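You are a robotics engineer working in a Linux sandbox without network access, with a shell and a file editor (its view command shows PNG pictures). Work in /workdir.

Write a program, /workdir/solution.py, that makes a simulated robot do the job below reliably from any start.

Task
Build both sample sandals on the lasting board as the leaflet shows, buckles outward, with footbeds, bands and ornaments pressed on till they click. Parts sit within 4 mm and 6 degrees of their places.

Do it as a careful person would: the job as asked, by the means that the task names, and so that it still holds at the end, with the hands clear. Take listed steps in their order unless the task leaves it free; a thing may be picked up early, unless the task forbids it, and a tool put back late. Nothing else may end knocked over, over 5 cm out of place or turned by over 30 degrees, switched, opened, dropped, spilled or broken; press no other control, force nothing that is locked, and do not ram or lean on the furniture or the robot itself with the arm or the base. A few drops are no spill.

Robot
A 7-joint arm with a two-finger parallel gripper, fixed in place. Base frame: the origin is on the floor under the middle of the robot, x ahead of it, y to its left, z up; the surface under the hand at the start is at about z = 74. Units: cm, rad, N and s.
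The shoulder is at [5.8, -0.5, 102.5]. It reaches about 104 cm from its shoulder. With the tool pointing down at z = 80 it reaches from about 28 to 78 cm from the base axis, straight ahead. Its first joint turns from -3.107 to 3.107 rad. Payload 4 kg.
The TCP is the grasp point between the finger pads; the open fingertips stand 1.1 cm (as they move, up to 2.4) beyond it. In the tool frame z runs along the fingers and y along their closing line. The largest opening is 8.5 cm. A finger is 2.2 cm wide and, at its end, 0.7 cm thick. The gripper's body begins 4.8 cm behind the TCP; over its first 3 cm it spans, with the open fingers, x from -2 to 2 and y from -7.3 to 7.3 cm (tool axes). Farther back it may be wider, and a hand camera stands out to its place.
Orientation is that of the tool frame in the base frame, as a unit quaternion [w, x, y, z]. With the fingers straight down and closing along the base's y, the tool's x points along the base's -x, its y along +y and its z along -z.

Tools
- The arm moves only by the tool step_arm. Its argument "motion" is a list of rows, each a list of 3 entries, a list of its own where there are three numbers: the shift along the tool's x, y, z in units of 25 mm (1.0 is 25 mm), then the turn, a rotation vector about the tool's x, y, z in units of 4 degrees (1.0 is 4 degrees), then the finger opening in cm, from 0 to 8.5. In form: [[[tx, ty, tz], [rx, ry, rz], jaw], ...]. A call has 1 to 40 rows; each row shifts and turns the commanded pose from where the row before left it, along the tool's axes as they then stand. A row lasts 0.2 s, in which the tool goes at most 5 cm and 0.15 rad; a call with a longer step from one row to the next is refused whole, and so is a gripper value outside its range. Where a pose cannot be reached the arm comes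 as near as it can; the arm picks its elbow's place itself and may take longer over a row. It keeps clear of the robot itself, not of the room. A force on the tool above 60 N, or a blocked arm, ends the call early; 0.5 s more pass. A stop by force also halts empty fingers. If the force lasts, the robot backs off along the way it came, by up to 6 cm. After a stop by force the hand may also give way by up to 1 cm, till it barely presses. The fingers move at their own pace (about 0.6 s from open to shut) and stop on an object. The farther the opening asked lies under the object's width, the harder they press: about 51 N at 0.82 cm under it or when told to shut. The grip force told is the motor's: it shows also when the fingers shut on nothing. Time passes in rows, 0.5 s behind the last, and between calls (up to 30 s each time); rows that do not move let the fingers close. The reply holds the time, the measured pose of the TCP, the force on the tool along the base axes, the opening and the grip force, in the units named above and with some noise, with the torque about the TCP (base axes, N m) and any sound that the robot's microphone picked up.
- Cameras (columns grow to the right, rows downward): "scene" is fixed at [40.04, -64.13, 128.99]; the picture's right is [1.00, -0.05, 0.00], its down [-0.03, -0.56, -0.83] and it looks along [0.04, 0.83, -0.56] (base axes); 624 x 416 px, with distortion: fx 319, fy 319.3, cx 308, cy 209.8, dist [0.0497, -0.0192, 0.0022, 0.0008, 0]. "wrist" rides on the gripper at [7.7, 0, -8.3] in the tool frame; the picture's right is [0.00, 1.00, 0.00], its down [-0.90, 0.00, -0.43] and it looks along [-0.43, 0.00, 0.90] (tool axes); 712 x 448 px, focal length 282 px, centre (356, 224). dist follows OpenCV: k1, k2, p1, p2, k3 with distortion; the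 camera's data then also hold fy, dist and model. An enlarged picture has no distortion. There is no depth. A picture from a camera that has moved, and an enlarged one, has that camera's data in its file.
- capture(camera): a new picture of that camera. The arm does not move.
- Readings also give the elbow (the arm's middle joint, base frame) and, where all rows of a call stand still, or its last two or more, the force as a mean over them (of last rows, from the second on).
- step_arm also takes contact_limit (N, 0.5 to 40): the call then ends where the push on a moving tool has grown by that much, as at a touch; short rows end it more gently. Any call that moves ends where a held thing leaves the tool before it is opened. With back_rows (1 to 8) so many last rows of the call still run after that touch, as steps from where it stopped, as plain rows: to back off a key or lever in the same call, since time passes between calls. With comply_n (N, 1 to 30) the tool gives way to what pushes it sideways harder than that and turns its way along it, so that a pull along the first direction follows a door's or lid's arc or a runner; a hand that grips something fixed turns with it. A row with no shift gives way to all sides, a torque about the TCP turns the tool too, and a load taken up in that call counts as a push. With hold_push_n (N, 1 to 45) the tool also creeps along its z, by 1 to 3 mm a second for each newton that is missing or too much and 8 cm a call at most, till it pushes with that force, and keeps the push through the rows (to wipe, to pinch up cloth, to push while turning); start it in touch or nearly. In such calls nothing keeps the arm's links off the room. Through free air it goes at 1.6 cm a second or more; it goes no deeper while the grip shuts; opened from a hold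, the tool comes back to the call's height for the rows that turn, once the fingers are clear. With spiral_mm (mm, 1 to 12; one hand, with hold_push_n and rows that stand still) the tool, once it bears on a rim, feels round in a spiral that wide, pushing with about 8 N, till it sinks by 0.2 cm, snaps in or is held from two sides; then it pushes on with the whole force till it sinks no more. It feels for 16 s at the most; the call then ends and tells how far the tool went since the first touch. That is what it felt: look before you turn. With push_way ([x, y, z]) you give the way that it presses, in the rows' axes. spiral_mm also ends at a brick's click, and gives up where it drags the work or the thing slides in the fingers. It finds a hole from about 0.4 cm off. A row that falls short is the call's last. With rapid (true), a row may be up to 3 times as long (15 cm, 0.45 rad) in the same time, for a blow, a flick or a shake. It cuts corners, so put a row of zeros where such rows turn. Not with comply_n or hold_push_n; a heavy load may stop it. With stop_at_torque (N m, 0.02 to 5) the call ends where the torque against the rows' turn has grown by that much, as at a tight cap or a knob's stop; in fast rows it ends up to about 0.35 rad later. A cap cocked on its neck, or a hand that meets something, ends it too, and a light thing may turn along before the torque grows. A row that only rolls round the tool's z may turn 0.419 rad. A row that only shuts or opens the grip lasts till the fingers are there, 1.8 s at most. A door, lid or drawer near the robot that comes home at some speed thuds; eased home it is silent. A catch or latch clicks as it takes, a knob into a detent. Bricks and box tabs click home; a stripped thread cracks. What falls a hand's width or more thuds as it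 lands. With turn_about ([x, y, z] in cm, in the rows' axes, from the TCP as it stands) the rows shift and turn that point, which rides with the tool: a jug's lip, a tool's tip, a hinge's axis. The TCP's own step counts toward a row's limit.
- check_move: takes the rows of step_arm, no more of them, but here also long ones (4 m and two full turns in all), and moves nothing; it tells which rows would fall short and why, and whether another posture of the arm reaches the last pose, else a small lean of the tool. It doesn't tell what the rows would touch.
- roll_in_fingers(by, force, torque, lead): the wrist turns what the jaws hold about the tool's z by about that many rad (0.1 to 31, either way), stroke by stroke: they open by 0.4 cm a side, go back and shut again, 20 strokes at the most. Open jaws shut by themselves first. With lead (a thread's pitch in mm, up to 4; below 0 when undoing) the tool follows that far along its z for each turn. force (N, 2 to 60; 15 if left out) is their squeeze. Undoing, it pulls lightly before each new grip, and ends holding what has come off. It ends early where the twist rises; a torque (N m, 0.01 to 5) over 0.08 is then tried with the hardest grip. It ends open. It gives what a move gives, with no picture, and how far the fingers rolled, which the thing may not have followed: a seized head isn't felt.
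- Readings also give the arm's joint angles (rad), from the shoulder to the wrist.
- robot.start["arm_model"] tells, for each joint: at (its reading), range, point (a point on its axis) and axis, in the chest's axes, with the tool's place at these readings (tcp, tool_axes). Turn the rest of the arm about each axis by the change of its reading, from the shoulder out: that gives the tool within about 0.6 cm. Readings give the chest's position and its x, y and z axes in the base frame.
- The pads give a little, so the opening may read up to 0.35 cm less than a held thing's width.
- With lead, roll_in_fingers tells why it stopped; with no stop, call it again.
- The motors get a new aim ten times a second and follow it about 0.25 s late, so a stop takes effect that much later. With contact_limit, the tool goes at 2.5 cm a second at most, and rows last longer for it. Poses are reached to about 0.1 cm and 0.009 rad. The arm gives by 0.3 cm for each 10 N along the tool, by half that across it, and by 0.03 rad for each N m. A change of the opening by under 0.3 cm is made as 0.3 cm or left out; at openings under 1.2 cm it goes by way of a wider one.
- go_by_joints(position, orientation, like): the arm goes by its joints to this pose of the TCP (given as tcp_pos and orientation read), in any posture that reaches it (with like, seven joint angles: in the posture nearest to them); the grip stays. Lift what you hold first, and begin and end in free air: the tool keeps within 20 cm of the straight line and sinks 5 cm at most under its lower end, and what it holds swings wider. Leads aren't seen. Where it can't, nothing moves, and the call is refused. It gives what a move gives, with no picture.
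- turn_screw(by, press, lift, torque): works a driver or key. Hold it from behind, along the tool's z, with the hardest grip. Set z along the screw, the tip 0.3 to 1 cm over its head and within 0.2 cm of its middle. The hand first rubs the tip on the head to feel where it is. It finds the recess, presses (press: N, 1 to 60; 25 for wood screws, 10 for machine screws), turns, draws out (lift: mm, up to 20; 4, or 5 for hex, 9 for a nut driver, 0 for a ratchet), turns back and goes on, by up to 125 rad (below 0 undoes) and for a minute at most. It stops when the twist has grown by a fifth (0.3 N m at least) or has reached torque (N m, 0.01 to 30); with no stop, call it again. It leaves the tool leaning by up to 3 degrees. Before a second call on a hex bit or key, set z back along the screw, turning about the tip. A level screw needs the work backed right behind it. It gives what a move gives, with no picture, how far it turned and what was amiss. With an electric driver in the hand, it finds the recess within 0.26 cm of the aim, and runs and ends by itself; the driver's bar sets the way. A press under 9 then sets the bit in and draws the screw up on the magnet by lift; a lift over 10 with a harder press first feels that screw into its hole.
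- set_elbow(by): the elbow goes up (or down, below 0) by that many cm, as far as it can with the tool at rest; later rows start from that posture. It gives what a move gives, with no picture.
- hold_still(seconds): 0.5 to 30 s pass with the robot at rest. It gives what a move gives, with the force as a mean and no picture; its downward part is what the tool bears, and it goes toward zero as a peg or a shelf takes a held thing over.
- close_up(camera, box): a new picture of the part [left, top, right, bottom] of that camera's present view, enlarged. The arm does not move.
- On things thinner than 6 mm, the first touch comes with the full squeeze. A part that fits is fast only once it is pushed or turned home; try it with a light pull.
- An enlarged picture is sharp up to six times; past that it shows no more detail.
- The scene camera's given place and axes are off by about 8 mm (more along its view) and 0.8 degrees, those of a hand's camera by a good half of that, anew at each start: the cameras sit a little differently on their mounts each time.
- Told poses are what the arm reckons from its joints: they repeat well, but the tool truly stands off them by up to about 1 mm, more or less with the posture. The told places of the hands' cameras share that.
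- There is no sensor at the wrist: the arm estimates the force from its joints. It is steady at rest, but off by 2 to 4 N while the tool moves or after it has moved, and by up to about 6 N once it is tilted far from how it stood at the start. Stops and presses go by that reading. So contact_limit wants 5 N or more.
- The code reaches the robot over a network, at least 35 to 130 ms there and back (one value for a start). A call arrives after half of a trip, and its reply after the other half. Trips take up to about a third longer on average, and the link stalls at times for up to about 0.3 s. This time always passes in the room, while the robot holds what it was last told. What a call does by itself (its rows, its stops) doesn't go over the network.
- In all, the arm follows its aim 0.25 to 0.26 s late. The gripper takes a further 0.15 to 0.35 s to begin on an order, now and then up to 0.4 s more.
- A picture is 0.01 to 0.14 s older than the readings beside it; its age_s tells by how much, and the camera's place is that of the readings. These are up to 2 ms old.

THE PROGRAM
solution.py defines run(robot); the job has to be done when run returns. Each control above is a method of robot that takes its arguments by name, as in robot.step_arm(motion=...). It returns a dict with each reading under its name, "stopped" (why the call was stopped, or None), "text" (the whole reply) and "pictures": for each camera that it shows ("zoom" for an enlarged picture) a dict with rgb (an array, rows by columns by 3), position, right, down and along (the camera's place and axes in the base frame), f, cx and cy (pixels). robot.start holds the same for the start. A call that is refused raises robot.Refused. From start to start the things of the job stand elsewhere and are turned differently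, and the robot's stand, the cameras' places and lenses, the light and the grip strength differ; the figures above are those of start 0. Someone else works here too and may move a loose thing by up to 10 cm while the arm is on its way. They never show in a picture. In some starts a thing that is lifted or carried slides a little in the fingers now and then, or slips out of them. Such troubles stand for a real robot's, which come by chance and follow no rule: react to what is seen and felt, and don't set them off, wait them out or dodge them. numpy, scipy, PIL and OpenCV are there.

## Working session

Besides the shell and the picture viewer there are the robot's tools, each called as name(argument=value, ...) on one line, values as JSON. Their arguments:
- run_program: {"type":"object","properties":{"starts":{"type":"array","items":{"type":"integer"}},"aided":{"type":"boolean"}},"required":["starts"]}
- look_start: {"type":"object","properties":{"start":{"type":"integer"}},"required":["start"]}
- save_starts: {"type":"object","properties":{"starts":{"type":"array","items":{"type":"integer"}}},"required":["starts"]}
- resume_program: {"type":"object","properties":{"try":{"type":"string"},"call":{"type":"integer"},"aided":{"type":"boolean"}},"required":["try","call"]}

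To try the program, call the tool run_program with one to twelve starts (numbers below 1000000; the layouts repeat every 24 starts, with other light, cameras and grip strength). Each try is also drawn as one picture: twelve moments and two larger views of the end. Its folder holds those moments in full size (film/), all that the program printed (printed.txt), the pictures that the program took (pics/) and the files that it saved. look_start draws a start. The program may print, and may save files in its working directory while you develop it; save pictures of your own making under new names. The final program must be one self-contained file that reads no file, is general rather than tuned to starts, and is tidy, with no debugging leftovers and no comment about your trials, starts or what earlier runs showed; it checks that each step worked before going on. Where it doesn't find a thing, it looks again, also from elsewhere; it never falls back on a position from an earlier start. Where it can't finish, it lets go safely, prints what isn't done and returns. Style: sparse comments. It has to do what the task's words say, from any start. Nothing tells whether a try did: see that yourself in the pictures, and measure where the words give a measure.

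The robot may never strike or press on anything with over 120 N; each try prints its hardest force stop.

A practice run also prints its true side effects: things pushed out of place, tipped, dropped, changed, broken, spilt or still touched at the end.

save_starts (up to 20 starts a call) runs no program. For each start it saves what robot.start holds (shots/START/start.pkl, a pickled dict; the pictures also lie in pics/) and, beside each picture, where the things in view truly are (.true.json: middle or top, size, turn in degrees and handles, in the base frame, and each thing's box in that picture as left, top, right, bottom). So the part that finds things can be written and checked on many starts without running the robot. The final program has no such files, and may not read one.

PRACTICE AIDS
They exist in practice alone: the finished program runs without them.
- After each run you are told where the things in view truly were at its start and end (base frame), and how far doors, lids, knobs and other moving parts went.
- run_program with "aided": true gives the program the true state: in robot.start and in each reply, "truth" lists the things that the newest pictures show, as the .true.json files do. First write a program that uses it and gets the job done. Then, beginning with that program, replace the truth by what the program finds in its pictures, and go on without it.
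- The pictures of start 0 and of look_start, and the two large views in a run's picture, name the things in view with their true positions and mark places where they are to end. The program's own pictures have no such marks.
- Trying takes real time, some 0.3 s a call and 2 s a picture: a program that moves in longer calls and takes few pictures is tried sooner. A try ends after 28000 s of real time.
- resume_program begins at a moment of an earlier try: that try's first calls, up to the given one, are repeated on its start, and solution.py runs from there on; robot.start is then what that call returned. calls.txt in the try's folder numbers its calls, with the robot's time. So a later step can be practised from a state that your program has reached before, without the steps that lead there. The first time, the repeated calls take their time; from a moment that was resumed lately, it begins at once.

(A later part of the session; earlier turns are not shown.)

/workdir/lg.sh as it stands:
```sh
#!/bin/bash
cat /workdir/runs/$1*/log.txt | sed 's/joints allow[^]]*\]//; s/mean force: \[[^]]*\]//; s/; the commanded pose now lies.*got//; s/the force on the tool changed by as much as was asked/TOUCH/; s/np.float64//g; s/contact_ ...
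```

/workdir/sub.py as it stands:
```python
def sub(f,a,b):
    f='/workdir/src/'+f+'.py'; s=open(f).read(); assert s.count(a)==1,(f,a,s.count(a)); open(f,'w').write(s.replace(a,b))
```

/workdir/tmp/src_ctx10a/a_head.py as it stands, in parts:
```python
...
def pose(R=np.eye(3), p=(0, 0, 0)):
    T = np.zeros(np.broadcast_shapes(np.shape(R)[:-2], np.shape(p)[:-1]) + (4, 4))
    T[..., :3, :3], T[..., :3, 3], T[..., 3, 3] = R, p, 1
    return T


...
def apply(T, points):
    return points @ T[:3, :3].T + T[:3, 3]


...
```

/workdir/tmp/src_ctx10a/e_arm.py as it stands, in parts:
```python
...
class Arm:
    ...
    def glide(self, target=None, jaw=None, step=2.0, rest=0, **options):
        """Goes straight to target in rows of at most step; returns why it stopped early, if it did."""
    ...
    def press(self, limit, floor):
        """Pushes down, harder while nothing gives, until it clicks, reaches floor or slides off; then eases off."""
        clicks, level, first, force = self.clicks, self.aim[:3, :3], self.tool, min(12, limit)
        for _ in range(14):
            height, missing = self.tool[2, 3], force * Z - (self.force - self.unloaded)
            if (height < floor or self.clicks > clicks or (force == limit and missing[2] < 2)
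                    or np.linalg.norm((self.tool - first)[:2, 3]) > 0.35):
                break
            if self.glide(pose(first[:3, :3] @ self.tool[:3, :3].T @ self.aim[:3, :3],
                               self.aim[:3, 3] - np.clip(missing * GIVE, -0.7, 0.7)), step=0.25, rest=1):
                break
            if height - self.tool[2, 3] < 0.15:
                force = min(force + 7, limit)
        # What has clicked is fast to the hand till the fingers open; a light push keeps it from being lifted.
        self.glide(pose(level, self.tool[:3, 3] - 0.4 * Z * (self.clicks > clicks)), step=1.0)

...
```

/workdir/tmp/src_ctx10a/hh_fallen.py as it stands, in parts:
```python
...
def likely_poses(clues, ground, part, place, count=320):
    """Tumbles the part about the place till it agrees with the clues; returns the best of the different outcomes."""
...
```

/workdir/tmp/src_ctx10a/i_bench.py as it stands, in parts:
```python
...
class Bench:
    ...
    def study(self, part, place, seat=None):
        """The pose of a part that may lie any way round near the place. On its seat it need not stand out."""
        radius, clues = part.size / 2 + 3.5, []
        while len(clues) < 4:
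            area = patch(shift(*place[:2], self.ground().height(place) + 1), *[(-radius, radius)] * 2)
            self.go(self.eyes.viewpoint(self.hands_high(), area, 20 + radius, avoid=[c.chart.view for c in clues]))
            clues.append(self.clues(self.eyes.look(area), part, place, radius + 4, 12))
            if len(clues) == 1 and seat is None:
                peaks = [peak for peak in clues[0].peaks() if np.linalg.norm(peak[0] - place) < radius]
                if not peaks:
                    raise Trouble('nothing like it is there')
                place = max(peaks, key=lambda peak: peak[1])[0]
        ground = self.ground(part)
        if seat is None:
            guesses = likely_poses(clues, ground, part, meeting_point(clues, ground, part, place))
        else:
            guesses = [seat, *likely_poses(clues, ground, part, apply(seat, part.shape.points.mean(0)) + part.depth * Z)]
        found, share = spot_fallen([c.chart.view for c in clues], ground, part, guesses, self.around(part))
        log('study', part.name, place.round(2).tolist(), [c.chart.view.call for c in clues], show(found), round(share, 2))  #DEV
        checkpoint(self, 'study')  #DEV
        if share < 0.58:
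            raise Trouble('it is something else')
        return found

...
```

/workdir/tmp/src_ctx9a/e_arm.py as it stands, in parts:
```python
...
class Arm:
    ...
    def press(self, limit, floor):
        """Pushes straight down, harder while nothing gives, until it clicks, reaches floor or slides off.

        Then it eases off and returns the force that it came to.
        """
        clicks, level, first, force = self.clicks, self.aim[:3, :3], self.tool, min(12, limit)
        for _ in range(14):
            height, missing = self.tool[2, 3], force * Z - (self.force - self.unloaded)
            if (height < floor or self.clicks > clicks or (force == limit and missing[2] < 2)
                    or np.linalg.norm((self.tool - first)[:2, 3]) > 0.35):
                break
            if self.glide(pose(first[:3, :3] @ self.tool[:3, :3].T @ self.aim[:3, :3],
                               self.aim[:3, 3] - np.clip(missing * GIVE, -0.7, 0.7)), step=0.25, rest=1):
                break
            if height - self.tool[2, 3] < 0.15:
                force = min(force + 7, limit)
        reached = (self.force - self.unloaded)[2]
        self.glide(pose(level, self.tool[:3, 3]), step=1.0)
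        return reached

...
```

```bash
cd /workdir && cat src/e_arm.py src/k_work.py src/z_run.py | cut -c1-200 | tail -n +331
```

```text
        frame = pinch @ pose(turn(Y, np.arctan2(pinch[2, 0], pinch[2, 2])))
        guesses = [(expected, [0.3, 0.2, 0.25, 0.02, 0.03, 0.025]), (expected, [0.6, 0.15, 0.3, 0.03, 0.1, 0.2])]
        guesses += [(expected @ frame @ pose(turn(Y, swing)) @ inv(frame), [1.1, 0.15, 1.2, 0.03, 0.1, 0.04])
                    for swing in np.radians(sorted(range(-40, 41, 8), key=abs))]
        place, share = None, 0
        for k, (guess, spread) in enumerate(guesses):
            with contextlib.suppress(Trouble):
                found = fit([view], shape, guess, spread, frame, self.around(part))
                place, share = found if found[1] > share + 0.04 * (k > 0) else (place, share)
            if share > 0.87:
                break
        log('in hand', k, place is not None and tw(inv(view.tool) @ place @ inv(self.held)), round(share, 2))  #DEV
        self.grip_seen = share > 0.65
        if not self.grip_seen:
            raise Trouble('it has slid in the fingers')
        self.held = inv(view.tool) @ place
        if buckle_righted(view, part, place) is not place:
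            raise Trouble('its buckle is on the other side')

    def let_go(self):
        part, arm = self.in_hand, self.arm
        part.pose, self.in_hand = arm.tool @ self.held, None
        arm.grip(opening(self.width))
        arm.move(shift(z=RISE) @ arm.aim)

    def put_down(self, place):
        part, arm = self.in_hand, self.arm
        log('put down', show(place))  #DEV
        self.go(shift(z=RISE) @ place @ inv(self.held))
        if self.width > THIN:
            self.weigh_up(self.look_at_load())
        goal = place @ inv(self.held)
        arm.move(shift(z=3) @ goal)
        arm.touch(shift(z=0.6) @ goal, step=0.4)
        if arm.tool[2, 3] > goal[2, 3] + 0.9:
            self.forget_near(place[:3, 3])
            raise Trouble('something lies where it was to be put down')
        arm.touch(shift(z=-0.15) @ goal)
        self.let_go()
        part.pose = place
        if not part.lies_flat(place):
            part.pose, part.upset = None, True

    def put_aside(self):
        """Puts the part back where it was picked up, however it sits in the fingers."""
        part, sag = self.in_hand, TABLE - apply(self.picked_at, self.load())[:, 2].min()
        self.go(shift(z=4 + max(sag, 0)) @ self.picked_at)
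        self.arm.touch(self.picked_at, step=0.3)
        self.let_go()
        part.pose = None

    def hidden_share(self, tool, points):
        """How many of the points the hand and its load would hide from the camera."""
        eye, local = self.eyes.mount[:3, 3], apply(inv(tool), points)
        rays = local[:, None] + np.linspace(0, 1, 100)[:, None] * (eye - local)[:, None]
        return np.mean(self.eyes.misses(local) | self.in_hand.shape.contains(apply(inv(self.held), rays)).any(1))

    def hover(self, part):
        """Holds the part above its seat so that the camera sees both; returns which way round it will go on."""
        room, seat = self.room(), self.seat(part)
        goals = seat @ part.symmetries @ inv(self.held)
        feet = apply(seat, part.points[part.points[:, 2] < 0.01]) + part.depth * Z
        joints, slack = joints_for(goals)
        costs = (np.arccos(np.clip(-goals[:, 2, 2], -1, 1)) ** 2 + 4 * np.maximum(0.25 - slack, 0)
                 + 0.03 * np.abs(joints - self.arm.joints).max(1))
        for k in np.argsort(costs):
            if not room.allows(goals[k][None], opening(self.width), over=-0.25)[0]:
                continue
            heights, ahead = part.depth + np.array([3, 4.5, 2]), unit(goals[k][:3, 0] * [1, 1, 0])
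            if part.kind in THICKNESS:
                heights = heights if self.grip_seen else (8, 9.5, 11)
                offsets = [seat[:3, 1] * way * 7.5 + up * Z for way in (-part.side, part.side) for up in heights]
            else:
                offsets = [across * np.cross(Z, ahead) - back * ahead + up * Z
                           for across, back, up in grid((0, 2.5, -2.5), (3, 2, 4.5, 1, 0, -2), heights)]
                offsets.sort(key=lambda offset: self.hidden_share(shift(*offset) @ goals[k], feet) // 0.26)
            for offset in offsets:
                tools = pose(p=offset * grid((0, 0.5, 1), (0,), (1,))[:, [0, 0, 2]]) @ goals[k]
                if room.allows(tools, self.arm.gap, self.load(), over=0.3).all():
                    log('hover', (offset @ goals[k][:3, :3]).round(1))  #DEV
                    self.go(tools[-1])
                    return part.symmetries[k], offset[2]
        raise Trouble('it cannot be put on as it is held')

    def sight_base(self, part, view):
        """Measures the base in the same picture as the held part, so that the camera's errors cancel."""
        base = part.base if part.base and part.base.base else None
        shape, expected = (base.shape, base.pose) if base else (self.board_shape, self.board)
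        others = [(part.shape, view.tool @ self.held), *self.around(base)]
        level = shift(*shape.points.mean(0))
        across_view = level @ pose((inv(expected) @ view.camera)[:3, :3])
        place, share = None, 0
        for frame, spread in ((level, NUDGED), (level, [1.0, 1.0, 0.2, 0.005, 0.005, 0.03]),
                              (across_view, [0.7, 0.7, 0.4, 0.008, 0.008, 0.008])):
            found = fit([view], shape, expected, spread, frame, others)
            place, share = found if found[1] > share + 0.05 else (place, share)
            log('base', show(expected), tw(inv(expected) @ found[0]), round(found[1], 2))  #DEV
            if share > 0.7:
                break
        if share < 0.45:
            raise Trouble('its base is not where it was')
        self.carry_along(place @ inv(expected), part.side if base else None)

    def push_on(self, part, goal):
        """Lowers the held part onto its seat and presses; tells whether it has gone in far enough to be let go."""
        arm, clicks, home = self.arm, self.arm.clicks, goal[2, 3]
        entered = home + (0.17 if part.kind in ORNAMENTS else 0.35 if part.base else 0.55)

        def on_rim():
            return arm.clicks == clicks and entered - 0.05 < arm.tool[2, 3] < home + part.depth + 0.3

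        arm.touch(shift(z=part.depth + 0.5) @ goal, step=0.4)
        if arm.tool[2, 3] < home + part.depth + 0.9:
            arm.glide(rest=1)
            arm.touch(shift(z=-0.2) @ goal)
        log('touched', (arm.tool - goal)[:3, 3].round(2))  #DEV
        if part.base and on_rim():
            arm.press(GUIDE_FORCE, home + 0.12)
            log('guided', (arm.tool - goal)[:3, 3].round(2))  #DEV
        if part.base and on_rim():
            arm.feel_round(GUIDE_FORCE)
            log('felt', (arm.tool - goal)[:3, 3].round(2))  #DEV
        went_in = arm.tool[2, 3] < entered
        if went_in and part.clicks and arm.clicks == clicks:
            arm.press(FULL_FORCE, home - 0.3)
            log('pressed', (arm.tool - goal)[:3, 3].round(2))  #DEV
        part.clicked, part.presses = arm.clicks > clicks, 0
        if went_in and part.kind not in THICKNESS and not part.clicked:
            # It may only have given way in the fingers.
            self.weigh_up(self.look_at_load())
            sideways, height = self.miss(part, arm.tool @ self.held)
            log('unclicked', round(sideways, 2), round(height, 2))  #DEV
            went_in = sideways < 0.5 and height < part.depth - 0.15
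        return went_in or part.clicked

    def mount(self, part):
        arm = self.arm
        if part.kind in THICKNESS:
            self.hover(part)
            self.weigh_up(self.look_at_load())
        for _ in range(4):
            turned, height = self.hover(part)
            both = np.vstack([apply(T, part.points) for T in (arm.tool @ self.held, self.seat(part))])
            view = self.eyes.look(padded(both, 1.5))
            self.weigh_up(view)
            if part.kind in ORNAMENTS and (self.grasp @ self.held)[2, 2] < 0.97:
                raise Trouble('it has tipped in the fingers')
            self.sight_base(part, view)
            goal = self.seat(part) @ turned @ inv(self.held)
            if not self.room().allows(goal[None], opening(self.width), over=-0.25)[0]:
                continue
            arm.move(shift(z=height) @ goal)
            if self.push_on(part, goal):
                self.let_go()
                part.pose = self.seat(part) @ turned
                return self.inspect(part)
            arm.move(shift(z=height + goal[2, 3] - arm.aim[2, 3]) @ arm.aim, step=0.6)
        raise Trouble('it does not go in')

    def inspect(self, part):
        """Measures a part that has just been put on."""
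        view = self.eyes.look(padded(apply(part.pose, part.points)))
        expected, others, best = part.pose, self.around(part), (None, 0)
        frame, rise = shift(*part.shape.points.mean(0)), 0.05 if part.clicked else 0.2
        for play, angle, search in ((0.1, 0.01, False), (0.5, 0.05, True)):
            found = fit([view], part.shape, expected, [play, play, rise, 0.01, 0.01, angle], frame, others, search)
            best = max(best, found, key=lambda other: other[1])
            log('inspect', tw(inv(self.seat(part)) @ best[0]), round(best[1], 2))  #DEV
            if best[1] > 0.75:
                break
        part.pose = best[0] if best[1] > 0.55 else expected if part.clicked else None
        if part.pose is None:
            raise Trouble('it is not on its seat')
        sideways, height = self.miss(part, part.pose)
        log('miss', round(sideways, 2), round(height, 2), part.clicked)  #DEV
        part.done = part.clicked or (not part.clicks and sideways < (0.35 if part.base else 0.21) and height < 0.3)

    def press_home(self, part):
        """Presses on top of a part that sits on its seat; an outsole is also eased into its recess."""
        arm, clicks, seat = self.arm, self.arm.clicks, self.seat(part)
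        spots = [part.top] if part.base else [part.top + x * X for x in (-9.5, 0, 3)]
        spot = max(spots, key=lambda spot: np.linalg.norm(apply(seat, spot) - apply(part.pose, spot)))
        point, along = apply(part.pose, spot), heading(seat[:, 0])
        tools = fingertip_poses(point, [along, along + np.pi])
        tool = first_allowed(self.room(part), tools, PRESS_GAP, [0 * Z, RISE * Z])
        if tool is None:
            raise Trouble('its top cannot be reached')
        arm.grip(PRESS_GAP)
        self.go(shift(z=3) @ tool)
        arm.move(shift(z=1.5) @ tool, rest=1)
        arm.touch(shift(z=-0.5) @ tool)
        if not part.base:
            way = (apply(seat, spot) - point) * [1, 1, 0]
            arm.move(shift(z=-0.15) @ arm.aim)
            arm.move(shift(*(way + 0.15 * unit(way))) @ arm.aim, step=0.15, rest=1)
        elif arm.clicks == clicks:
            arm.press(FULL_FORCE + 3 * part.presses if part.clicks else GUIDE_FORCE, tool[2, 3] - 1.5)
        part.presses += 1
        part.clicked = arm.clicks > clicks
        if part.clicked:
            part.pose = shift(z=(seat - part.pose)[2, 3]) @ part.pose
        arm.lift_off(RISE)
        arm.grip(OPEN)
        self.inspect(part)

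    def check(self):
        """Looks the finished sandals over against the board; returns the parts that are not seen to sit right."""
        self.arm.grip(OPEN)
        area = patch(self.board @ shift(z=BOARD_TOP + 3), (-13, 13), (-11, 11))
        doubtful = [part for part in self.parts if part.clicks]
        for yaw in (0, 1.6, -1.6, 2.5):
            view = self.look_at(area, 25, yaw=heading(self.board[:, 0]) + yaw)
            board = fit([view], self.board_shape, self.board, NUDGED, others=self.around(None))[0]
            doubtful = [part for part in doubtful if not self.sits_right(part, view, board)]
            if not doubtful:
                break
        return doubtful

    def sits_right(self, part, view, board):
        seat = functools.reduce(np.matmul, [other.seat for other in [part, *part.bases()][::-1]], board)
        try:
            place, share = fit([view], part.shape, board @ inv(self.board) @ part.pose,
                               [0.4, 0.4, 0.1, 0.01, 0.01, 0.05], others=self.around(part))
        except Trouble:
            return False
        log('check', part.name, tw(inv(seat) @ place), round(share, 2))  #DEV
        return share > 0.5 and apart(place, seat)[0] < 0.4

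    def stand_clear(self):
        """Leaves the hand empty, open and well above the bench."""
        arm = self.arm
        if self.in_hand is not None:
            try:
                self.put_aside()
            except Trouble:
                arm.glide(shift(z=TABLE - arm.tool[2, 3]) @ arm.tool, step=0.5, contact_limit=6)
                self.let_go()
        if arm.tool[2, 3] < TABLE + 20:
            for up in (14, 9, 4):
                if self.room().allows(shift(z=up) @ arm.aim[None], arm.jaw)[0]:
                    arm.glide(shift(z=up) @ arm.aim)
                    break
        arm.grip(OPEN)


def run(robot):
    builder = begin(robot, Builder)  #DEV builder = Builder(robot)
    try:
        builder.survey()
        for part in builder.parts:
            builder.add(part)
        for part in builder.check():
            print(f'The {part.name} went on, but was not seen to sit right at the end.')
    except Exception as trouble:
        import traceback; traceback.print_exc()  #DEV
        print(f'Stopped: {trouble}.')
    with contextlib.suppress(Trouble, robot.Refused):
        builder.stand_clear()
    missing = [part.name for part in builder.parts if not part.done]
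    print(f"Not done: {', '.join(missing)}." if missing else 'Both sandals are built.')
    dump(builder)  #DEV
```

```bash
cd /workdir && python - <<'E'
from sub import sub
sub('e_arm','''        # What has clicked is fast to the hand till the fingers open; a light push keeps it from being lifted.
        self.glide(pose(level, self.tool[:3, 3] - 0.4 * Z * (self.clicks > clicks)), step=1.0)''','''        self.glide(pose(level, self.tool[:3, 3]), step=1.0)''')
sub('i_bench','''            guesses = [seat, *likely_poses(clues, ground, part, apply(seat, part.shape.points.mean(0)) + part.depth * Z)]''','''            above_seat = apply(seat, part.shape.points.mean(0)) + part.depth * Z
            guesses = [seat, *likely_poses(clues, ground, part, above_seat)]''')
E
grep -n "self.glide(pose(level" tmp/src_ctx9a/e_arm.py src/e_arm.py; ./build.sh tmp/dbg.py; cat stats.py | head -40
```

```text
tmp/src_ctx9a/e_arm.py:113:        self.glide(pose(level, self.tool[:3, 3]), step=1.0)
src/e_arm.py:116:        self.glide(pose(level, self.tool[:3, 3]), step=1.0)
2328 solution.py
import sys,glob,re,collections
for run in sorted(glob.glob(f'/workdir/runs/{sys.argv[1]}*')):
    part=None; seq=collections.OrderedDict()
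    for l in open(run+'/log.txt'):
        l=l.split('] ',1)[-1]
        m=re.match(r'advance (\w+) (\w+)',l)
        if m: part=m[1][0]+m[2][:3]; seq.setdefault(part,'')
        if part is None: continue
        for k,c in (('drag','D'),('pick','p'),('put down','d'),('touched','t'),('guided','g'),('felt','F'),('pressed','P'),('unclicked','U'),('TROUBLE','!'),('miss','.')):
            if l.startswith(k): seq[part]+=c+('w' if k=='pick' and 'width 0.9' in l else '')
    chk=[(l.split('check ')[1].split(' [')[0],[float(x) for x in re.findall(r'-?\d+\.\d+',l.split('[')[2])]) for l in open(run+'/log.txt') if '] check ' in l]
    w=max([(round((v[0]**2+v[1]**2+v[2]**2)**.5,2),n) for n,v in chk],default=''); lo=min([(v[6],n) for n,v in chk],default='')
    print(run.split('start')[1],' '.join(f'{k}:{v}' for k,v in seq.items() if not re.fullmatch(r'(D|pd)?ptg?P?\.',v)),'|',w,lo)
```

run_program(starts=[62,63,64,65,66,67,68,69,70,71])

```text
start 62: the program ran to its end; ended at 1042 s after 576 calls; force stops 0; side effects: none; picture: runs/045_start62/film.png
truly, at the start (base frame, cm): left outsole middle [68.0, -4.4, 75.1], turned 93.0 degrees; left midsole middle [70.4, 41.8, 74.5], turned 92.0 degrees; right outsole middle [72.5, 31.4, 75.1], turned 88.0 degrees; right midsole middle [71.0, -17.2, 74.5], turned 91.0 degrees; left footbed middle [78.9, -34.2, 74.5], turned -125.0 degrees; toe band middle [46.3, -11.4, 75.0], turned -11.0 degrees; flower ornament middle [54.7, 39.0, 74.5], turned 175.0 degrees; buckle band middle [54.6, 29.8, 75.0], turned 98.0 degrees; instep band middle [61.9, -32.2, 75.1], turned -87.0 degrees; concho ornament middle [49.7, 1.3, 74.5], turned 14.0 degrees; right footbed middle [72.6, 58.0, 74.5], turned -134.0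 degrees; toe band middle [55.0, 51.3, 75.0], turned -166.0 degrees; flower ornament middle [51.0, 12.1, 74.5], turned 108.0 degrees; buckle band middle [54.8, -16.0, 75.0], turned -10.0 degrees; instep band middle [42.6, 49.1, 75.1], turned -90.0 degrees; concho ornament middle [49.8, 20.0, 74.5], turned 84.0 degrees
truly, at the end (base frame, cm): left outsole middle [67.1, 7.8, 76.7], turned 90.0 degrees; left midsole middle [67.2, 7.9, 76.9], turned 89.0 degrees; right outsole middle [67.2, 18.3, 76.7], turned 90.0 degrees; right midsole middle [67.2, 18.4, 76.9], turned 90.0 degrees; left footbed middle [67.1, 7.8, 78.0], turned 90.0 degrees; toe band middle [60.5, 8.1, 79.8], turned 89.0 degrees; flower ornament middle [60.5, 8.1, 81.8], turned 134.0 degrees; buckle band middle [64.4, 7.7, 80.1], turned 89.0 degrees; instep band middle [68.3, 7.7, 80.8], turned 89.0 degrees; concho ornament middle [68.3, 7.7, 83.8], turned -13.0 degrees; right footbed middle [67.2, 18.3, 78.0], turned 90.0 degrees; toe band middle [60.5, 18.1, 79.8], turned -90.0 degrees; flower ornament middle [60.5, 18.1, 81.8], turned 90.0 degrees; buckle band middle [64.4, 18.5, 80.1], turned 89.0 degrees; instep band middle [68.3, 18.5, 80.8], turned 90.0 degrees; concho ornament middle [68.3, 18.5, 83.8], turned 43.0 degrees
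left footbed: it cannot be put on as it is held
left instep band: the arm stopped in row 5: the held thing left the tool; the commanded pose is now the measured one
Both sandals are built.

start 63: the program ran to its end; ended at 974 s after 505 calls; force stops 0; side effects: none; picture: runs/045_start63/film.png
truly, at the start (base frame, cm): left outsole middle [73.0, 0.6, 75.1], turned 90.0 degrees; left midsole middle [75.3, 44.8, 74.5], turned 87.0 degrees; right outsole middle [68.2, 34.2, 75.1], turned 88.0 degrees; right midsole middle [68.7, -10.0, 74.5], turned 88.0 degrees; left footbed middle [71.8, -23.4, 74.5], turned -95.0 degrees; toe band middle [52.2, -9.0, 75.0], turned -156.0 degrees; flower ornament middle [49.7, 26.4, 74.5], turned -11.0 degrees; buckle band middle [57.0, 48.1, 75.0], turned 63.0 degrees; instep band middle [55.0, -22.5, 75.1], turned 62.0 degrees; concho ornament middle [56.4, 0.6, 74.5], turned 124.0 degrees; right footbed middle [44.4, 64.3, 74.5], turned -113.0 degrees; toe band middle [53.2, 36.4, 75.0], turned 42.0 degrees; flower ornament middle [49.5, 12.1, 74.5], turned 76.0 degrees; buckle band middle [42.7, -9.1, 75.0], turned -165.0 degrees; instep band middle [67.1, 60.4, 75.1], turned 118.0 degrees; concho ornament middle [50.9, 43.4, 74.5], turned -123.0 degrees
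truly, at the end (base frame, cm): left outsole middle [67.0, 12.6, 76.7], turned 90.0 degrees; left midsole middle [67.0, 12.6, 76.9], turned 90.0 degrees; right outsole middle [67.2, 23.3, 76.7], turned 90.0 degrees; right midsole middle [67.1, 23.4, 76.9], turned 90.0 degrees; left footbed middle [67.0, 12.6, 78.0], turned 90.0 degrees; toe band middle [60.4, 12.9, 79.8], turned -90.0 degrees; flower ornament middle [60.4, 12.9, 81.8], turned -44.0 degrees; buckle band middle [64.2, 12.5, 80.1], turned 90.0 degrees; instep band middle [68.2, 12.5, 80.8], turned -90.0 degrees; concho ornament middle [68.2, 12.5, 83.8], turned 158.0 degrees; right footbed middle [67.2, 23.3, 78.0], turned 89.0 degrees; toe band middle [60.5, 23.2, 79.8], turned 89.0 degrees; flower ornament middle [60.5, 23.2, 81.8], turned 44.0 degrees; buckle band middle [64.4, 23.5, 80.1], turned 89.0 degrees; instep band middle [68.3, 23.5, 80.8], turned 89.0 degrees; concho ornament middle [68.3, 23.5, 83.8], turned -135.0 degrees
Both sandals are built.

start 64: the program ran to its end; ended at 1026 s after 535 calls; force stops 0; side effects: none; picture: runs/045_start64/film.png
truly, at the start (base frame, cm): left outsole middle [65.0, 10.6, 75.1], turned 97.0 degrees; left midsole middle [65.1, 61.4, 74.5], turned 92.0 degrees; right outsole middle [69.5, 45.9, 75.1], turned -87.0 degrees; right midsole middle [63.8, -0.7, 74.5], turned 85.0 degrees; left footbed middle [65.9, -19.1, 74.5], turned 180.0 degrees; toe band middle [37.4, 3.2, 75.0], turned 165.0 degrees; flower ornament middle [48.5, 51.8, 74.5], turned -35.0 degrees; buckle band middle [41.3, 61.5, 75.0], turned 39.0 degrees; instep band middle [54.2, -14.5, 75.1], turned 99.0 degrees; concho ornament middle [50.0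, 8.5, 74.5], turned -176.0 degrees; right footbed middle [52.4, 73.9, 74.5], turned 81.0 degrees; toe band middle [50.6, 42.8, 75.0], turned 158.0 degrees; flower ornament middle [47.1, 2.3, 74.5], turned 38.0 degrees; buckle band middle [46.2, -7.5, 75.0], turned -104.0 degrees; instep band middle [28.3, 65.6, 75.1], turned -167.0 degrees; concho ornament middle [55.2, 47.4, 74.5], turned -21.0 degrees
truly, at the end (base frame, cm): left outsole middle [62.1, 22.8, 76.7], turned 89.0 degrees; left midsole middle [62.1, 22.8, 76.9], turned 89.0 degrees; right outsole middle [62.2, 33.3, 76.7], turned 90.0 degrees; right midsole middle [62.2, 33.4, 76.9], turned 90.0 degrees; left footbed middle [62.1, 22.8, 78.0], turned 89.0 degrees; toe band middle [55.5, 23.1, 79.8], turned 89.0 degrees; flower ornament middle [55.5, 23.1, 81.8], turned -45.0 degrees; buckle band middle [59.4, 22.7, 80.1], turned 89.0 degrees; instep band middle [63.3, 22.6, 80.8], turned -91.0 degrees; concho ornament middle [63.3, 22.6, 83.8], turned 157.0 degrees; right footbed middle [62.2, 33.3, 78.0], turned 89.0 degrees; toe band middle [55.5, 33.2, 79.8], turned 89.0 degrees; flower ornament middle [55.5, 33.2, 81.8], turned 0.0 degrees; buckle band middle [59.4, 33.5, 80.1], turned 90.0 degrees; instep band middle [63.3, 33.5, 80.8], turned 89.0 degrees; concho ornament middle [63.3, 33.5, 83.8], turned -38.0 degrees
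left midsole: the fingers did not come down on its top
Both sandals are built.

start 65: the program ran to its end; ended at 1003 s after 539 calls; force stops 0; side effects: none; picture: runs/045_start65/film.png
truly, at the start (base frame, cm): left outsole middle [71.3, 5.5, 75.1], turned 91.0 degrees; left midsole middle [70.2, 50.5, 74.5], turned 92.0 degrees; right outsole middle [72.5, 40.3, 75.1], turned -90.0 degrees; right midsole middle [67.9, -5.0, 74.5], turned 85.0 degrees; left footbed middle [66.1, -23.2, 74.5], turned 18.0 degrees; toe band middle [51.7, -1.5, 75.0], turned -148.0 degrees; flower ornament middle [50.1, 31.5, 74.5], turned 119.0 degrees; buckle band middle [35.0, 51.0, 75.0], turned 61.0 degrees; instep band middle [53.8, -22.6, 75.1], turned 60.0 degrees; concho ornament middle [57.0, 5.3, 74.5], turned -144.0 degrees; right footbed middle [64.3, 65.5, 74.5], turned 101.0 degrees; toe band middle [55.7, 42.4, 75.0], turned -175.0 degrees; flower ornament middle [50.9, 24.4, 74.5], turned 106.0 degrees; buckle band middle [42.1, -3.8, 75.0], turned -23.0 degrees; instep band middle [36.4, 66.9, 75.1], turned 23.0 degrees; concho ornament middle [51.8, 52.3, 74.5], turned 140.0 degrees
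truly, at the end (base frame, cm): left outsole middle [67.2, 17.8, 76.7], turned 90.0 degrees; left midsole middle [67.2, 17.8, 76.9], turned 90.0 degrees; right outsole middle [67.2, 28.3, 76.7], turned 90.0 degrees; right midsole middle [67.1, 28.3, 76.9], turned 90.0 degrees; left footbed middle [67.2, 17.8, 78.0], turned 90.0 degrees; toe band middle [60.5, 18.0, 79.8], turned 90.0 degrees; flower ornament middle [60.5, 18.0, 81.8], turned 90.0 degrees; buckle band middle [64.4, 17.7, 80.1], turned 90.0 degrees; instep band middle [68.3, 17.6, 80.8], turned -90.0 degrees; concho ornament middle [68.3, 17.6, 83.8], turned -145.0 degrees; right footbed middle [67.2, 28.3, 78.0], turned 90.0 degrees; toe band middle [60.5, 28.1, 79.8], turned 90.0 degrees; flower ornament middle [60.5, 28.1, 81.8], turned 90.0 degrees; buckle band middle [64.4, 28.4, 80.1], turned 90.0 degrees; instep band middle [68.3, 28.5, 80.8], turned 90.0 degrees; concho ornament middle [68.3, 28.5, 83.8], turned 140.0 degrees
right midsole: the arm stopped on its way: the held thing left the tool; the commanded pose is now the measured one
right buckle band: the arm stopped in row 5: the held thing left the tool; the commanded pose is now the measured one
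Both sandals are built.

start 66: the program ran to its end; ended at 990 s after 521 calls; force stops 0; side effects: none; picture: runs/045_start66/film.png
truly, at the start (base frame, cm): left outsole middle [73.9, 10.7, 75.1], turned 95.0 degrees; left midsole middle [72.8, 55.7, 74.5], turned 91.0 degrees; right outsole middle [73.6, 46.5, 75.1], turned 90.0 degrees; right midsole middle [72.8, 0.4, 74.5], turned 87.0 degrees; left footbed middle [71.5, -21.6, 74.5], turned -45.0 degrees; toe band middle [55.5, 16.6, 76.0], turned 90.0 degrees; flower ornament middle [54.8, 29.2, 74.5], turned 0.0 degrees; instep band middle [48.8, 1.8, 75.1], turned 68.0 degrees; concho ornament middle [57.4, -14.7, 74.5], turned -124.0 degrees; right footbed middle [64.3, 69.7, 74.5], turned -72.0 degrees; toe band middle [56.8, 56.4, 75.0], turned 117.0 degrees; flower ornament middle [55.0, 25.0, 74.5], turned 92.0 degrees; buckle band middle [69.9, -7.8, 75.0], turned -172.0 degrees; instep band middle [56.8, 47.8, 75.1], turned -3.0 degrees; concho ornament middle [55.6, 42.4, 74.5], turned -176.0 degrees; leaflet middle [41.6, 28.7, 87.3], turned 89.0 degrees
truly, at the end (base frame, cm): left outsole middle [72.1, 22.8, 76.7], turned 90.0 degrees; left midsole middle [72.1, 22.8, 76.9], turned 90.0 degrees; right outsole middle [72.1, 33.3, 76.7], turned 90.0 degrees; right midsole middle [72.1, 33.4, 76.9], turned 90.0 degrees; left footbed middle [72.1, 22.8, 78.0], turned 90.0 degrees; toe band middle [65.5, 23.0, 79.8], turned 90.0 degrees; flower ornament middle [65.5, 23.0, 81.8], turned -45.0 degrees; buckle band middle [69.4, 22.6, 80.1], turned 90.0 degrees; instep band middle [73.3, 22.6, 80.8], turned 90.0 degrees; concho ornament middle [73.3, 22.6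, 83.8], turned -49.0 degrees; right footbed middle [72.1, 33.3, 78.0], turned 90.0 degrees; toe band middle [65.5, 33.2, 79.8], turned 90.0 degrees; flower ornament middle [65.5, 33.2, 81.8], turned 90.0 degrees; buckle band middle [69.4, 33.5, 80.1], turned 90.0 degrees; instep band middle [73.3, 33.5, 80.8], turned 90.0 degrees; concho ornament middle [73.3, 33.5, 83.8], turned 112.0 degrees
left outsole: the fingers missed it
right outsole: it cannot be put on as it is held
Both sandals are built.

start 67: the program ran to its end; ended at 801 s after 465 calls; force stops 0; side effects: none; picture: runs/045_start67/film.png
truly, at the start (base frame, cm): left outsole middle [64.9, 5.7, 75.1], turned 97.0 degrees; left midsole middle [63.9, 51.6, 74.5], turned 90.0 degrees; right outsole middle [65.3, 40.4, 75.1], turned 83.0 degrees; right midsole middle [62.5, -5.5, 74.5], turned 89.0 degrees; left footbed middle [64.0, -15.0, 74.5], turned 89.0 degrees; toe band middle [47.8, 3.5, 76.0], turned 102.0 degrees; flower ornament middle [45.6, 30.5, 74.5], turned -170.0 degrees; buckle band middle [43.8, 54.4, 75.0], turned 103.0 degrees; instep band middle [50.1, -24.9, 75.1], turned 144.0 degrees; concho ornament middle [45.2, 13.6, 74.5], turned 31.0 degrees; right footbed middle [60.1, 68.2, 74.5], turned 35.0 degrees; toe band middle [47.2, 39.6, 75.0], turned -109.0 degrees; buckle band middle [48.8, -6.0, 75.0], turned 93.0 degrees; instep band middle [35.4, 65.4, 75.1], turned -132.0 degrees; concho ornament middle [31.4, 51.6, 74.5], turned 60.0 degrees; shoe last middle [39.0, -20.0, 77.8], turned 90.0 degrees
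truly, at the end (base frame, cm): left outsole middle [62.1, 17.7, 76.7], turned 90.0 degrees; left midsole middle [62.1, 17.7, 76.9], turned 90.0 degrees; right outsole middle [62.1, 28.3, 76.7], turned 90.0 degrees; right midsole middle [62.2, 28.3, 76.9], turned 90.0 degrees; left footbed middle [62.1, 17.7, 78.0], turned 90.0 degrees; toe band middle [55.4, 17.9, 79.8], turned 90.0 degrees; flower ornament middle [55.4, 17.9, 81.8], turned -180.0 degrees; buckle band middle [59.3, 17.5, 80.1], turned 90.0 degrees; instep band middle [63.3, 17.5, 80.8], turned 90.0 degrees; concho ornament middle [63.3, 17.5, 83.8], turned -14.0 degrees; right footbed middle [62.1, 28.3, 78.0], turned 90.0 degrees; toe band middle [55.5, 28.1, 79.8], turned 90.0 degrees; flower ornament middle [55.5, 28.1, 81.8], turned 45.0 degrees; buckle band middle [59.4, 28.5, 80.1], turned 90.0 degrees; instep band middle [63.3, 28.5, 80.8], turned 90.0 degrees; concho ornament middle [63.3, 28.5, 83.8], turned 46.0 degrees
Both sandals are built.

start 68: the program ran to its end; ended at 1220 s after 635 calls; force stops 0; side effects: none; picture: runs/045_start68/film.png
truly, at the start (base frame, cm): left outsole middle [66.3, 9.6, 75.1], turned 94.0 degrees; left midsole middle [62.4, 56.9, 74.5], turned 91.0 degrees; right outsole middle [63.6, 46.5, 75.1], turned 87.0 degrees; right midsole middle [62.9, -2.0, 74.5], turned 92.0 degrees; left footbed middle [73.2, -16.8, 74.5], turned 121.0 degrees; toe band middle [37.8, 0.2, 75.0], turned -25.0 degrees; flower ornament middle [47.0, 0.6, 74.5], turned 171.0 degrees; buckle band middle [38.4, 70.1, 75.0], turned -179.0 degrees; instep band middle [56.9, -11.2, 75.1], turned -165.0 degrees; concho ornament middle [50.1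, 11.1, 74.5], turned -101.0 degrees; right footbed middle [63.0, 66.8, 74.5], turned 86.0 degrees; toe band middle [35.6, 57.8, 75.0], turned -11.0 degrees; flower ornament middle [47.9, 55.6, 74.5], turned -107.0 degrees; buckle band middle [50.2, -20.3, 75.0], turned 31.0 degrees; instep band middle [53.2, 77.8, 75.1], turned 126.0 degrees; concho ornament middle [47.1, 43.3, 74.5], turned -128.0 degrees
truly, at the end (base frame, cm): left outsole middle [62.1, 22.7, 76.7], turned 90.0 degrees; left midsole middle [62.1, 22.8, 76.9], turned 90.0 degrees; right outsole middle [62.1, 33.3, 76.7], turned 90.0 degrees; right midsole middle [62.1, 33.4, 76.9], turned 90.0 degrees; left footbed middle [62.1, 22.7, 78.0], turned 90.0 degrees; toe band middle [55.5, 22.9, 79.8], turned 90.0 degrees; flower ornament middle [55.5, 22.9, 81.8], turned 135.0 degrees; buckle band middle [59.4, 22.5, 80.1], turned 90.0 degrees; instep band middle [63.3, 22.5, 80.8], turned -90.0 degrees; concho ornament middle [63.3, 22.5, 83.8], turned -131.0 degrees; right footbed middle [62.1, 33.3, 78.0], turned 90.0 degrees; toe band middle [55.5, 33.1, 79.8], turned 89.0 degrees; flower ornament middle [55.5, 33.1, 81.8], turned -118.0 degrees; buckle band middle [59.4, 33.5, 80.1], turned 90.0 degrees; instep band middle [63.3, 33.5, 80.8], turned 89.0 degrees; concho ornament middle [63.3, 33.5, 83.8], turned -158.0 degrees
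left outsole: the arm stopped on its way: the held thing left the tool; the commanded pose is now the measured one
left midsole: the fingers missed it
right midsole: the arm stopped in row 5: the held thing left the tool; the commanded pose is now the measured one
left instep band: the arm stopped on its way: the held thing left the tool; the commanded pose is now the measured one
left instep band: the arm stopped on its way: the held thing left the tool; the commanded pose is now the measured one
right instep band: the arm stopped in row 5: the held thing left the tool; the commanded pose is now the measured one
The right flower went on, but was not seen to sit right at the end.
Both sandals are built.

start 69: the program ran to its end; ended at 1142 s after 602 calls; force stops 0; side effects: none; picture: runs/045_start69/film.png
truly, at the start (base frame, cm): left outsole middle [73.8, -0.4, 75.1], turned 93.0 degrees; left midsole middle [71.8, 50.1, 74.5], turned 90.0 degrees; right outsole middle [73.0, 35.5, 75.1], turned 88.0 degrees; right midsole middle [72.1, -10.4, 74.5], turned 90.0 degrees; left footbed middle [80.5, -27.3, 74.5], turned -107.0 degrees; toe band middle [57.9, 1.8, 75.0], turned -70.0 degrees; flower ornament middle [55.3, 22.6, 74.5], turned 79.0 degrees; buckle band middle [48.4, 57.9, 75.0], turned 124.0 degrees; instep band middle [58.6, -25.4, 75.1], turned 119.0 degrees; concho ornament middle [55.4, 8.9, 74.5], turned 77.0 degrees; right footbed middle [73.2, 61.8, 74.5], turned -96.0 degrees; toe band middle [57.2, 37.4, 75.0], turned 69.0 degrees; flower ornament middle [55.7, 15.7, 74.5], turned 118.0 degrees; buckle band middle [52.9, -8.1, 75.0], turned -156.0 degrees; instep band middle [47.9, 48.8, 75.1], turned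 -50.0 degrees; concho ornament middle [55.5, 30.1, 74.5], turned 86.0 degrees
truly, at the end (base frame, cm): left outsole middle [72.2, 12.7, 76.7], turned 90.0 degrees; left midsole middle [72.2, 12.7, 76.9], turned 90.0 degrees; right outsole middle [72.1, 23.3, 76.7], turned 90.0 degrees; right midsole middle [72.1, 23.4, 76.9], turned 90.0 degrees; left footbed middle [72.2, 12.7, 78.0], turned 90.0 degrees; toe band middle [65.5, 12.9, 79.8], turned 90.0 degrees; flower ornament middle [65.5, 12.9, 81.8], turned 45.0 degrees; buckle band middle [69.4, 12.6, 80.1], turned 90.0 degrees; instep band middle [73.3, 12.5, 80.8], turned 90.0 degrees; concho ornament middle [73.3, 12.5, 83.8], turned 107.0 degrees; right footbed middle [72.1, 23.3, 78.0], turned 90.0 degrees; toe band middle [65.5, 23.2, 79.8], turned 90.0 degrees; flower ornament middle [65.5, 23.2, 81.8], turned 90.0 degrees; buckle band middle [69.4, 23.5, 80.1], turned 90.0 degrees; instep band middle [73.3, 23.5, 80.8], turned 89.0 degrees; concho ornament middle [73.3, 23.5, 83.8], turned 121.0 degrees
left instep band: the arm stopped in row 5: the held thing left the tool; the commanded pose is now the measured one
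right buckle band: the arm stopped on its way: the held thing left the tool; the commanded pose is now the measured one
right buckle band: the arm stopped on its way: the held thing left the tool; the commanded pose is now the measured one
Both sandals are built.

start 70: the program ran to its end; ended at 973 s after 500 calls; force stops 0; side effects: none; picture: runs/045_start70/film.png
truly, at the start (base frame, cm): left outsole middle [71.0, 14.6, 75.1], turned 94.0 degrees; left midsole middle [74.6, 60.9, 74.5], turned 83.0 degrees; right outsole middle [68.5, 49.9, 75.1], turned 87.0 degrees; right midsole middle [66.9, 4.3, 74.5], turned 87.0 degrees; left footbed middle [73.2, -13.2, 74.5], turned 24.0 degrees; toe band middle [48.9, 6.8, 75.0], turned -119.0 degrees; flower ornament middle [51.3, 15.6, 74.5], turned -14.0 degrees; buckle band middle [51.5, 65.1, 75.0], turned -74.0 degrees; instep band middle [53.9, -15.1, 75.1], turned 146.0 degrees; concho ornament middle [51.4, 22.1, 74.5], turned 92.0 degrees; right footbed middle [61.6, 74.8, 74.5], turned 92.0 degrees; toe band middle [34.5, 66.8, 75.0], turned 39.0 degrees; flower ornament middle [50.3, 26.6, 74.5], turned 70.0 degrees; buckle band middle [53.7, -6.5, 75.0], turned 12.0 degrees; instep band middle [52.2, 48.8, 75.1], turned 105.0 degrees; concho ornament middle [50.4, 57.3, 74.5], turned 17.0 degrees
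truly, at the end (base frame, cm): left outsole middle [67.1, 27.6, 76.7], turned 90.0 degrees; left midsole middle [67.1, 27.6, 76.9], turned 90.0 degrees; right outsole middle [67.1, 38.2, 76.7], turned 90.0 degrees; right midsole middle [67.1, 38.2, 76.9], turned 89.0 degrees; left footbed middle [67.1, 27.6, 78.0], turned 90.0 degrees; toe band middle [60.4, 27.9, 79.8], turned 89.0 degrees; flower ornament middle [60.4, 27.9, 81.8], turned -46.0 degrees; buckle band middle [64.3, 27.5, 80.1], turned 89.0 degrees; instep band middle [68.2, 27.5, 80.8], turned 89.0 degrees; concho ornament middle [68.2, 27.5, 83.8], turned 121.0 degrees; right footbed middle [67.1, 38.2, 78.0], turned 89.0 degrees; toe band middle [60.5, 38.1, 79.8], turned 89.0 degrees; flower ornament middle [60.5, 38.1, 81.8], turned 45.0 degrees; buckle band middle [64.3, 38.4, 80.1], turned 89.0 degrees; instep band middle [68.3, 38.4, 80.8], turned 89.0 degrees; concho ornament middle [68.3, 38.4, 83.8], turned -8.0 degrees
Both sandals are built.

start 71: the program ran to its end; ended at 935 s after 494 calls; force stops 0; side effects: none; picture: runs/045_start71/film.png
truly, at the start (base frame, cm): left outsole middle [63.0, 0.5, 75.1], turned 92.0 degrees; left midsole middle [69.1, 45.9, 74.5], turned 98.0 degrees; right outsole middle [64.2, 34.5, 75.1], turned 88.0 degrees; right midsole middle [64.6, -9.2, 74.5], turned 91.0 degrees; left footbed middle [57.0, -27.9, 74.5], turned -10.0 degrees; toe band middle [45.7, -8.4, 75.0], turned 136.0 degrees; flower ornament middle [46.0, -0.3, 74.5], turned 44.0 degrees; buckle band middle [27.1, 47.0, 75.0], turned -5.0 degrees; instep band middle [47.1, -17.9, 75.1], turned -9.0 degrees; concho ornament middle [45.3, 5.9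, 74.5], turned 113.0 degrees; right footbed middle [62.1, 64.3, 74.5], turned 14.0 degrees; toe band middle [38.9, 45.1, 75.0], turned -180.0 degrees; flower ornament middle [45.5, 17.0, 74.5], turned 113.0 degrees; buckle band middle [29.2, -8.2, 75.0], turned -136.0 degrees; instep band middle [46.8, 42.8, 75.1], turned 175.0 degrees; concho ornament middle [45.5, 29.7, 74.5], turned 81.0 degrees
truly, at the end (base frame, cm): left outsole middle [62.1, 12.7, 76.7], turned 90.0 degrees; left midsole middle [62.2, 12.6, 76.9], turned 90.0 degrees; right outsole middle [61.9, 23.3, 76.7], turned 90.0 degrees; right midsole middle [61.9, 23.3, 76.9], turned 90.0 degrees; left footbed middle [62.1, 12.7, 78.0], turned 90.0 degrees; toe band middle [55.5, 12.8, 79.8], turned 90.0 degrees; flower ornament middle [55.5, 12.8, 81.8], turned 45.0 degrees; buckle band middle [59.4, 12.5, 80.1], turned 90.0 degrees; instep band middle [63.3, 12.5, 80.8], turned 90.0 degrees; concho ornament middle [63.3, 12.5, 83.8], turned 82.0 degrees; right footbed middle [61.9, 23.3, 78.0], turned 90.0 degrees; toe band middle [55.3, 23.0, 79.8], turned -89.0 degrees; flower ornament middle [55.3, 23.0, 81.8], turned 91.0 degrees; buckle band middle [59.2, 23.4, 80.1], turned 90.0 degrees; instep band middle [63.1, 23.5, 80.8], turned 90.0 degrees; concho ornament middle [63.1, 23.5, 83.8], turned 35.0 degrees
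Both sandals are built.
```

```bash
cd /workdir && python stats.py 045; ./lg.sh 045_start68 | grep -v swing | awk '/advance right flower/{f=1} f' | cut -c1-170 | head -70
```

```text
62 lfoo:DDp!ptP. rfoo:DDptP. lins:p!ptP. rtoe:pdptgPUtP. | (0.32, 'left buckle band') (0.72, 'left toe band')
63 lflo:ptgF. | (0.25, 'right footbed') (0.78, 'left toe band')
64 lmid:D!Dpt. rmid:ptgF. | (0.26, 'right buckle band') (0.79, 'right buckle band')
65 rmid:p!pt. rbuc:p!pwdptP. | (0.24, 'right buckle band') (0.71, 'left buckle band')
66 lout:p!pt. rout:p!pt. lmid:DDpt. lins:pwdptgP. | (0.42, 'right buckle band') (0.77, 'right buckle band')
67 rins:pdptgPUtP. | (0.22, 'right buckle band') (0.73, 'left buckle band')
68 lout:p!pt. lmid:p!pt. rmid:p!pt. rfoo:DptP.. lins:p!p!pdptP. rins:pdp!ptP. | (0.23, 'right buckle band') (0.37, 'right flower')
69 rmid:ptt. lfoo:DDptP. rfoo:DpdptP. lins:p!ptP. rbuc:pdp!pdp!ptP. | (0.24, 'right buckle band') (0.78, 'left buckle band')
70 lfoo:ptgFP. rfoo:DDptP.. | (0.17, 'left buckle band') (0.76, 'left buckle band')
71 lmid:ptgF. rins:pdptgPUtg. rbuc:pwdptP. rcon:ptgFP. | (0.23, 'left buckle band') (0.72, 'left buckle band')
[604] advance right flower (47.89,55.58,74.00 y117.5 t0.0) direct 0.0 here 0.0 final 0.0
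[604] pick [0.   0.   2.57] width 2.7 lean -0.0
[605]  s 3  [55.52, 22.89, 90.29] F [-2.3, -1.1, -0.9] gap 4.09 0.1   
[607] view 126
[607] sight (47.89,55.58,74.00 y117.5 t0.0) (47.87,55.59,74.00 y117.4 t0.0) 0.99
[608]  s 1  [47.87, 55.61, 82.08] F [0.5, -1.6, -0.3] gap 4.09 0.1  
[609]  s 14 {'cl': 6} [47.82, 55.62, 76.55] F [1.2, -0.9, 1.0] gap 4.09 0.0  
[610]  s 3  [47.82, 55.63, 76.57] F [1.3, -0.8, 1.2] gap 2.6 32.4   
[611]  s 5  [47.85, 55.62, 83.02] F [0.7, -1.7, -1.0] gap 2.6 32.7  
[611] hover [-3.   0.  -3.5]
[613] view 127
[613] in hand 0 [-0.06 0.05 0.06 | -0.0 -0.2 -0.0] 0.92
[613] base (55.26,33.14,77.82 y-90.6 t0.2) [-0.22 0.04 0.04 | -0.0 -0.0 -0.2] 0.93
[614]  s 2  [55.54, 33.1, 87.45] F [-1.5, 0.0, 0.9] gap 2.6 32.3  
[615]  s 7 {'cl': 6} [55.55, 33.13, 84.94] F [0.8, -1.3, 0.1] gap 2.57 39.1  
[616]  s 2  [55.55, 33.13, 84.94] F [0.8, -1.3, 0.1] gap 2.57 39.6   
[617]  s 9 {'cl': 6} [55.46, 33.19, 83.84] F [-0.4, -1.8, -0.4] gap 2.57 39.2 stopped in row 9: TOUCH
[617] touched [-0.08  0.03 -0.1 ]
[618]  s 3  [55.57, 33.17, 83.87] F [-0.1, -2.0, 0.2] gap 4.12 0.1   
[619]  s 4  [55.53, 33.17, 90.46] F [-1.5, -2.0, -0.3] gap 4.12 0.0  
[620] view 128
[620] inspect [0.02 0.01 0.01 | 0.0 0.0 -180.0] 0.34
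[620] inspect [0.03 0.01 0.00 | 0.0 0.0 -179.8] 0.37
[620] miss 0.0 0.0 True
[620] CHECKPOINT right flower
[621]  s 3  [55.55, 33.18, 90.38] F [-1.2, -1.9, -0.2] gap 8.53 0.0   
[623] view 129
[623] check left footbed [0.11 -0.10 0.08 | -0.1 0.2 0.1] 0.8
[623] check right footbed [0.12 0.11 0.09 | 0.1 0.2 -0.1] 0.89
[623] check left instep band [-0.13 0.01 0.03 | -0.0 -0.3 178.8] 0.86
[623] check right instep band [0.13 0.05 0.04 | 0.0 -0.1 178.7] 0.91
[623] check left buckle band [-0.16 0.13 0.02 | 0.0 0.1 0.4] 0.68
[623] check right buckle band [0.17 0.14 0.07 | 0.0 0.1 -0.5] 0.75
[623] check left toe band [-0.13 0.11 0.05 | 0.2 -0.2 0.3] 0.79
[623] check right toe band [0.14 0.12 0.04 | 0.3 0.0 179.3] 0.78
[623] check left concho [-0.13 0.09 0.05 | -0.0 -0.1 150.1] 0.79
[623] check right concho [0.12 0.09 0.06 | 0.1 0.1 -30.5] 0.74
[623] check left flower [-0.13 0.12 0.04 | 0.4 0.2 -179.9] 0.98
[623] check right flower [0.12 0.12 0.04 | -0.0 0.2 -0.6] 0.45
[625] view 130
[625] check right flower [0.15 0.13 0.04 | -0.0 0.2 -0.7] 0.37
[627] view 131
[627] check right flower [0.12 0.11 0.04 | -0.0 0.2 -0.6] 0.46
[629] view 132
[629] check right flower [0.14 0.13 0.04 | -0.0 0.2 -0.5] 0.37
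[630]  s 7  [62.08, 19.8, 107.4] F [0.3, -1.4, 0.0] gap 8.53 0.0  
[631]  s 3  [62.08, 19.82, 107.37] F [0.0, -1.4, 0.3] gap 8.53 0.2   
```

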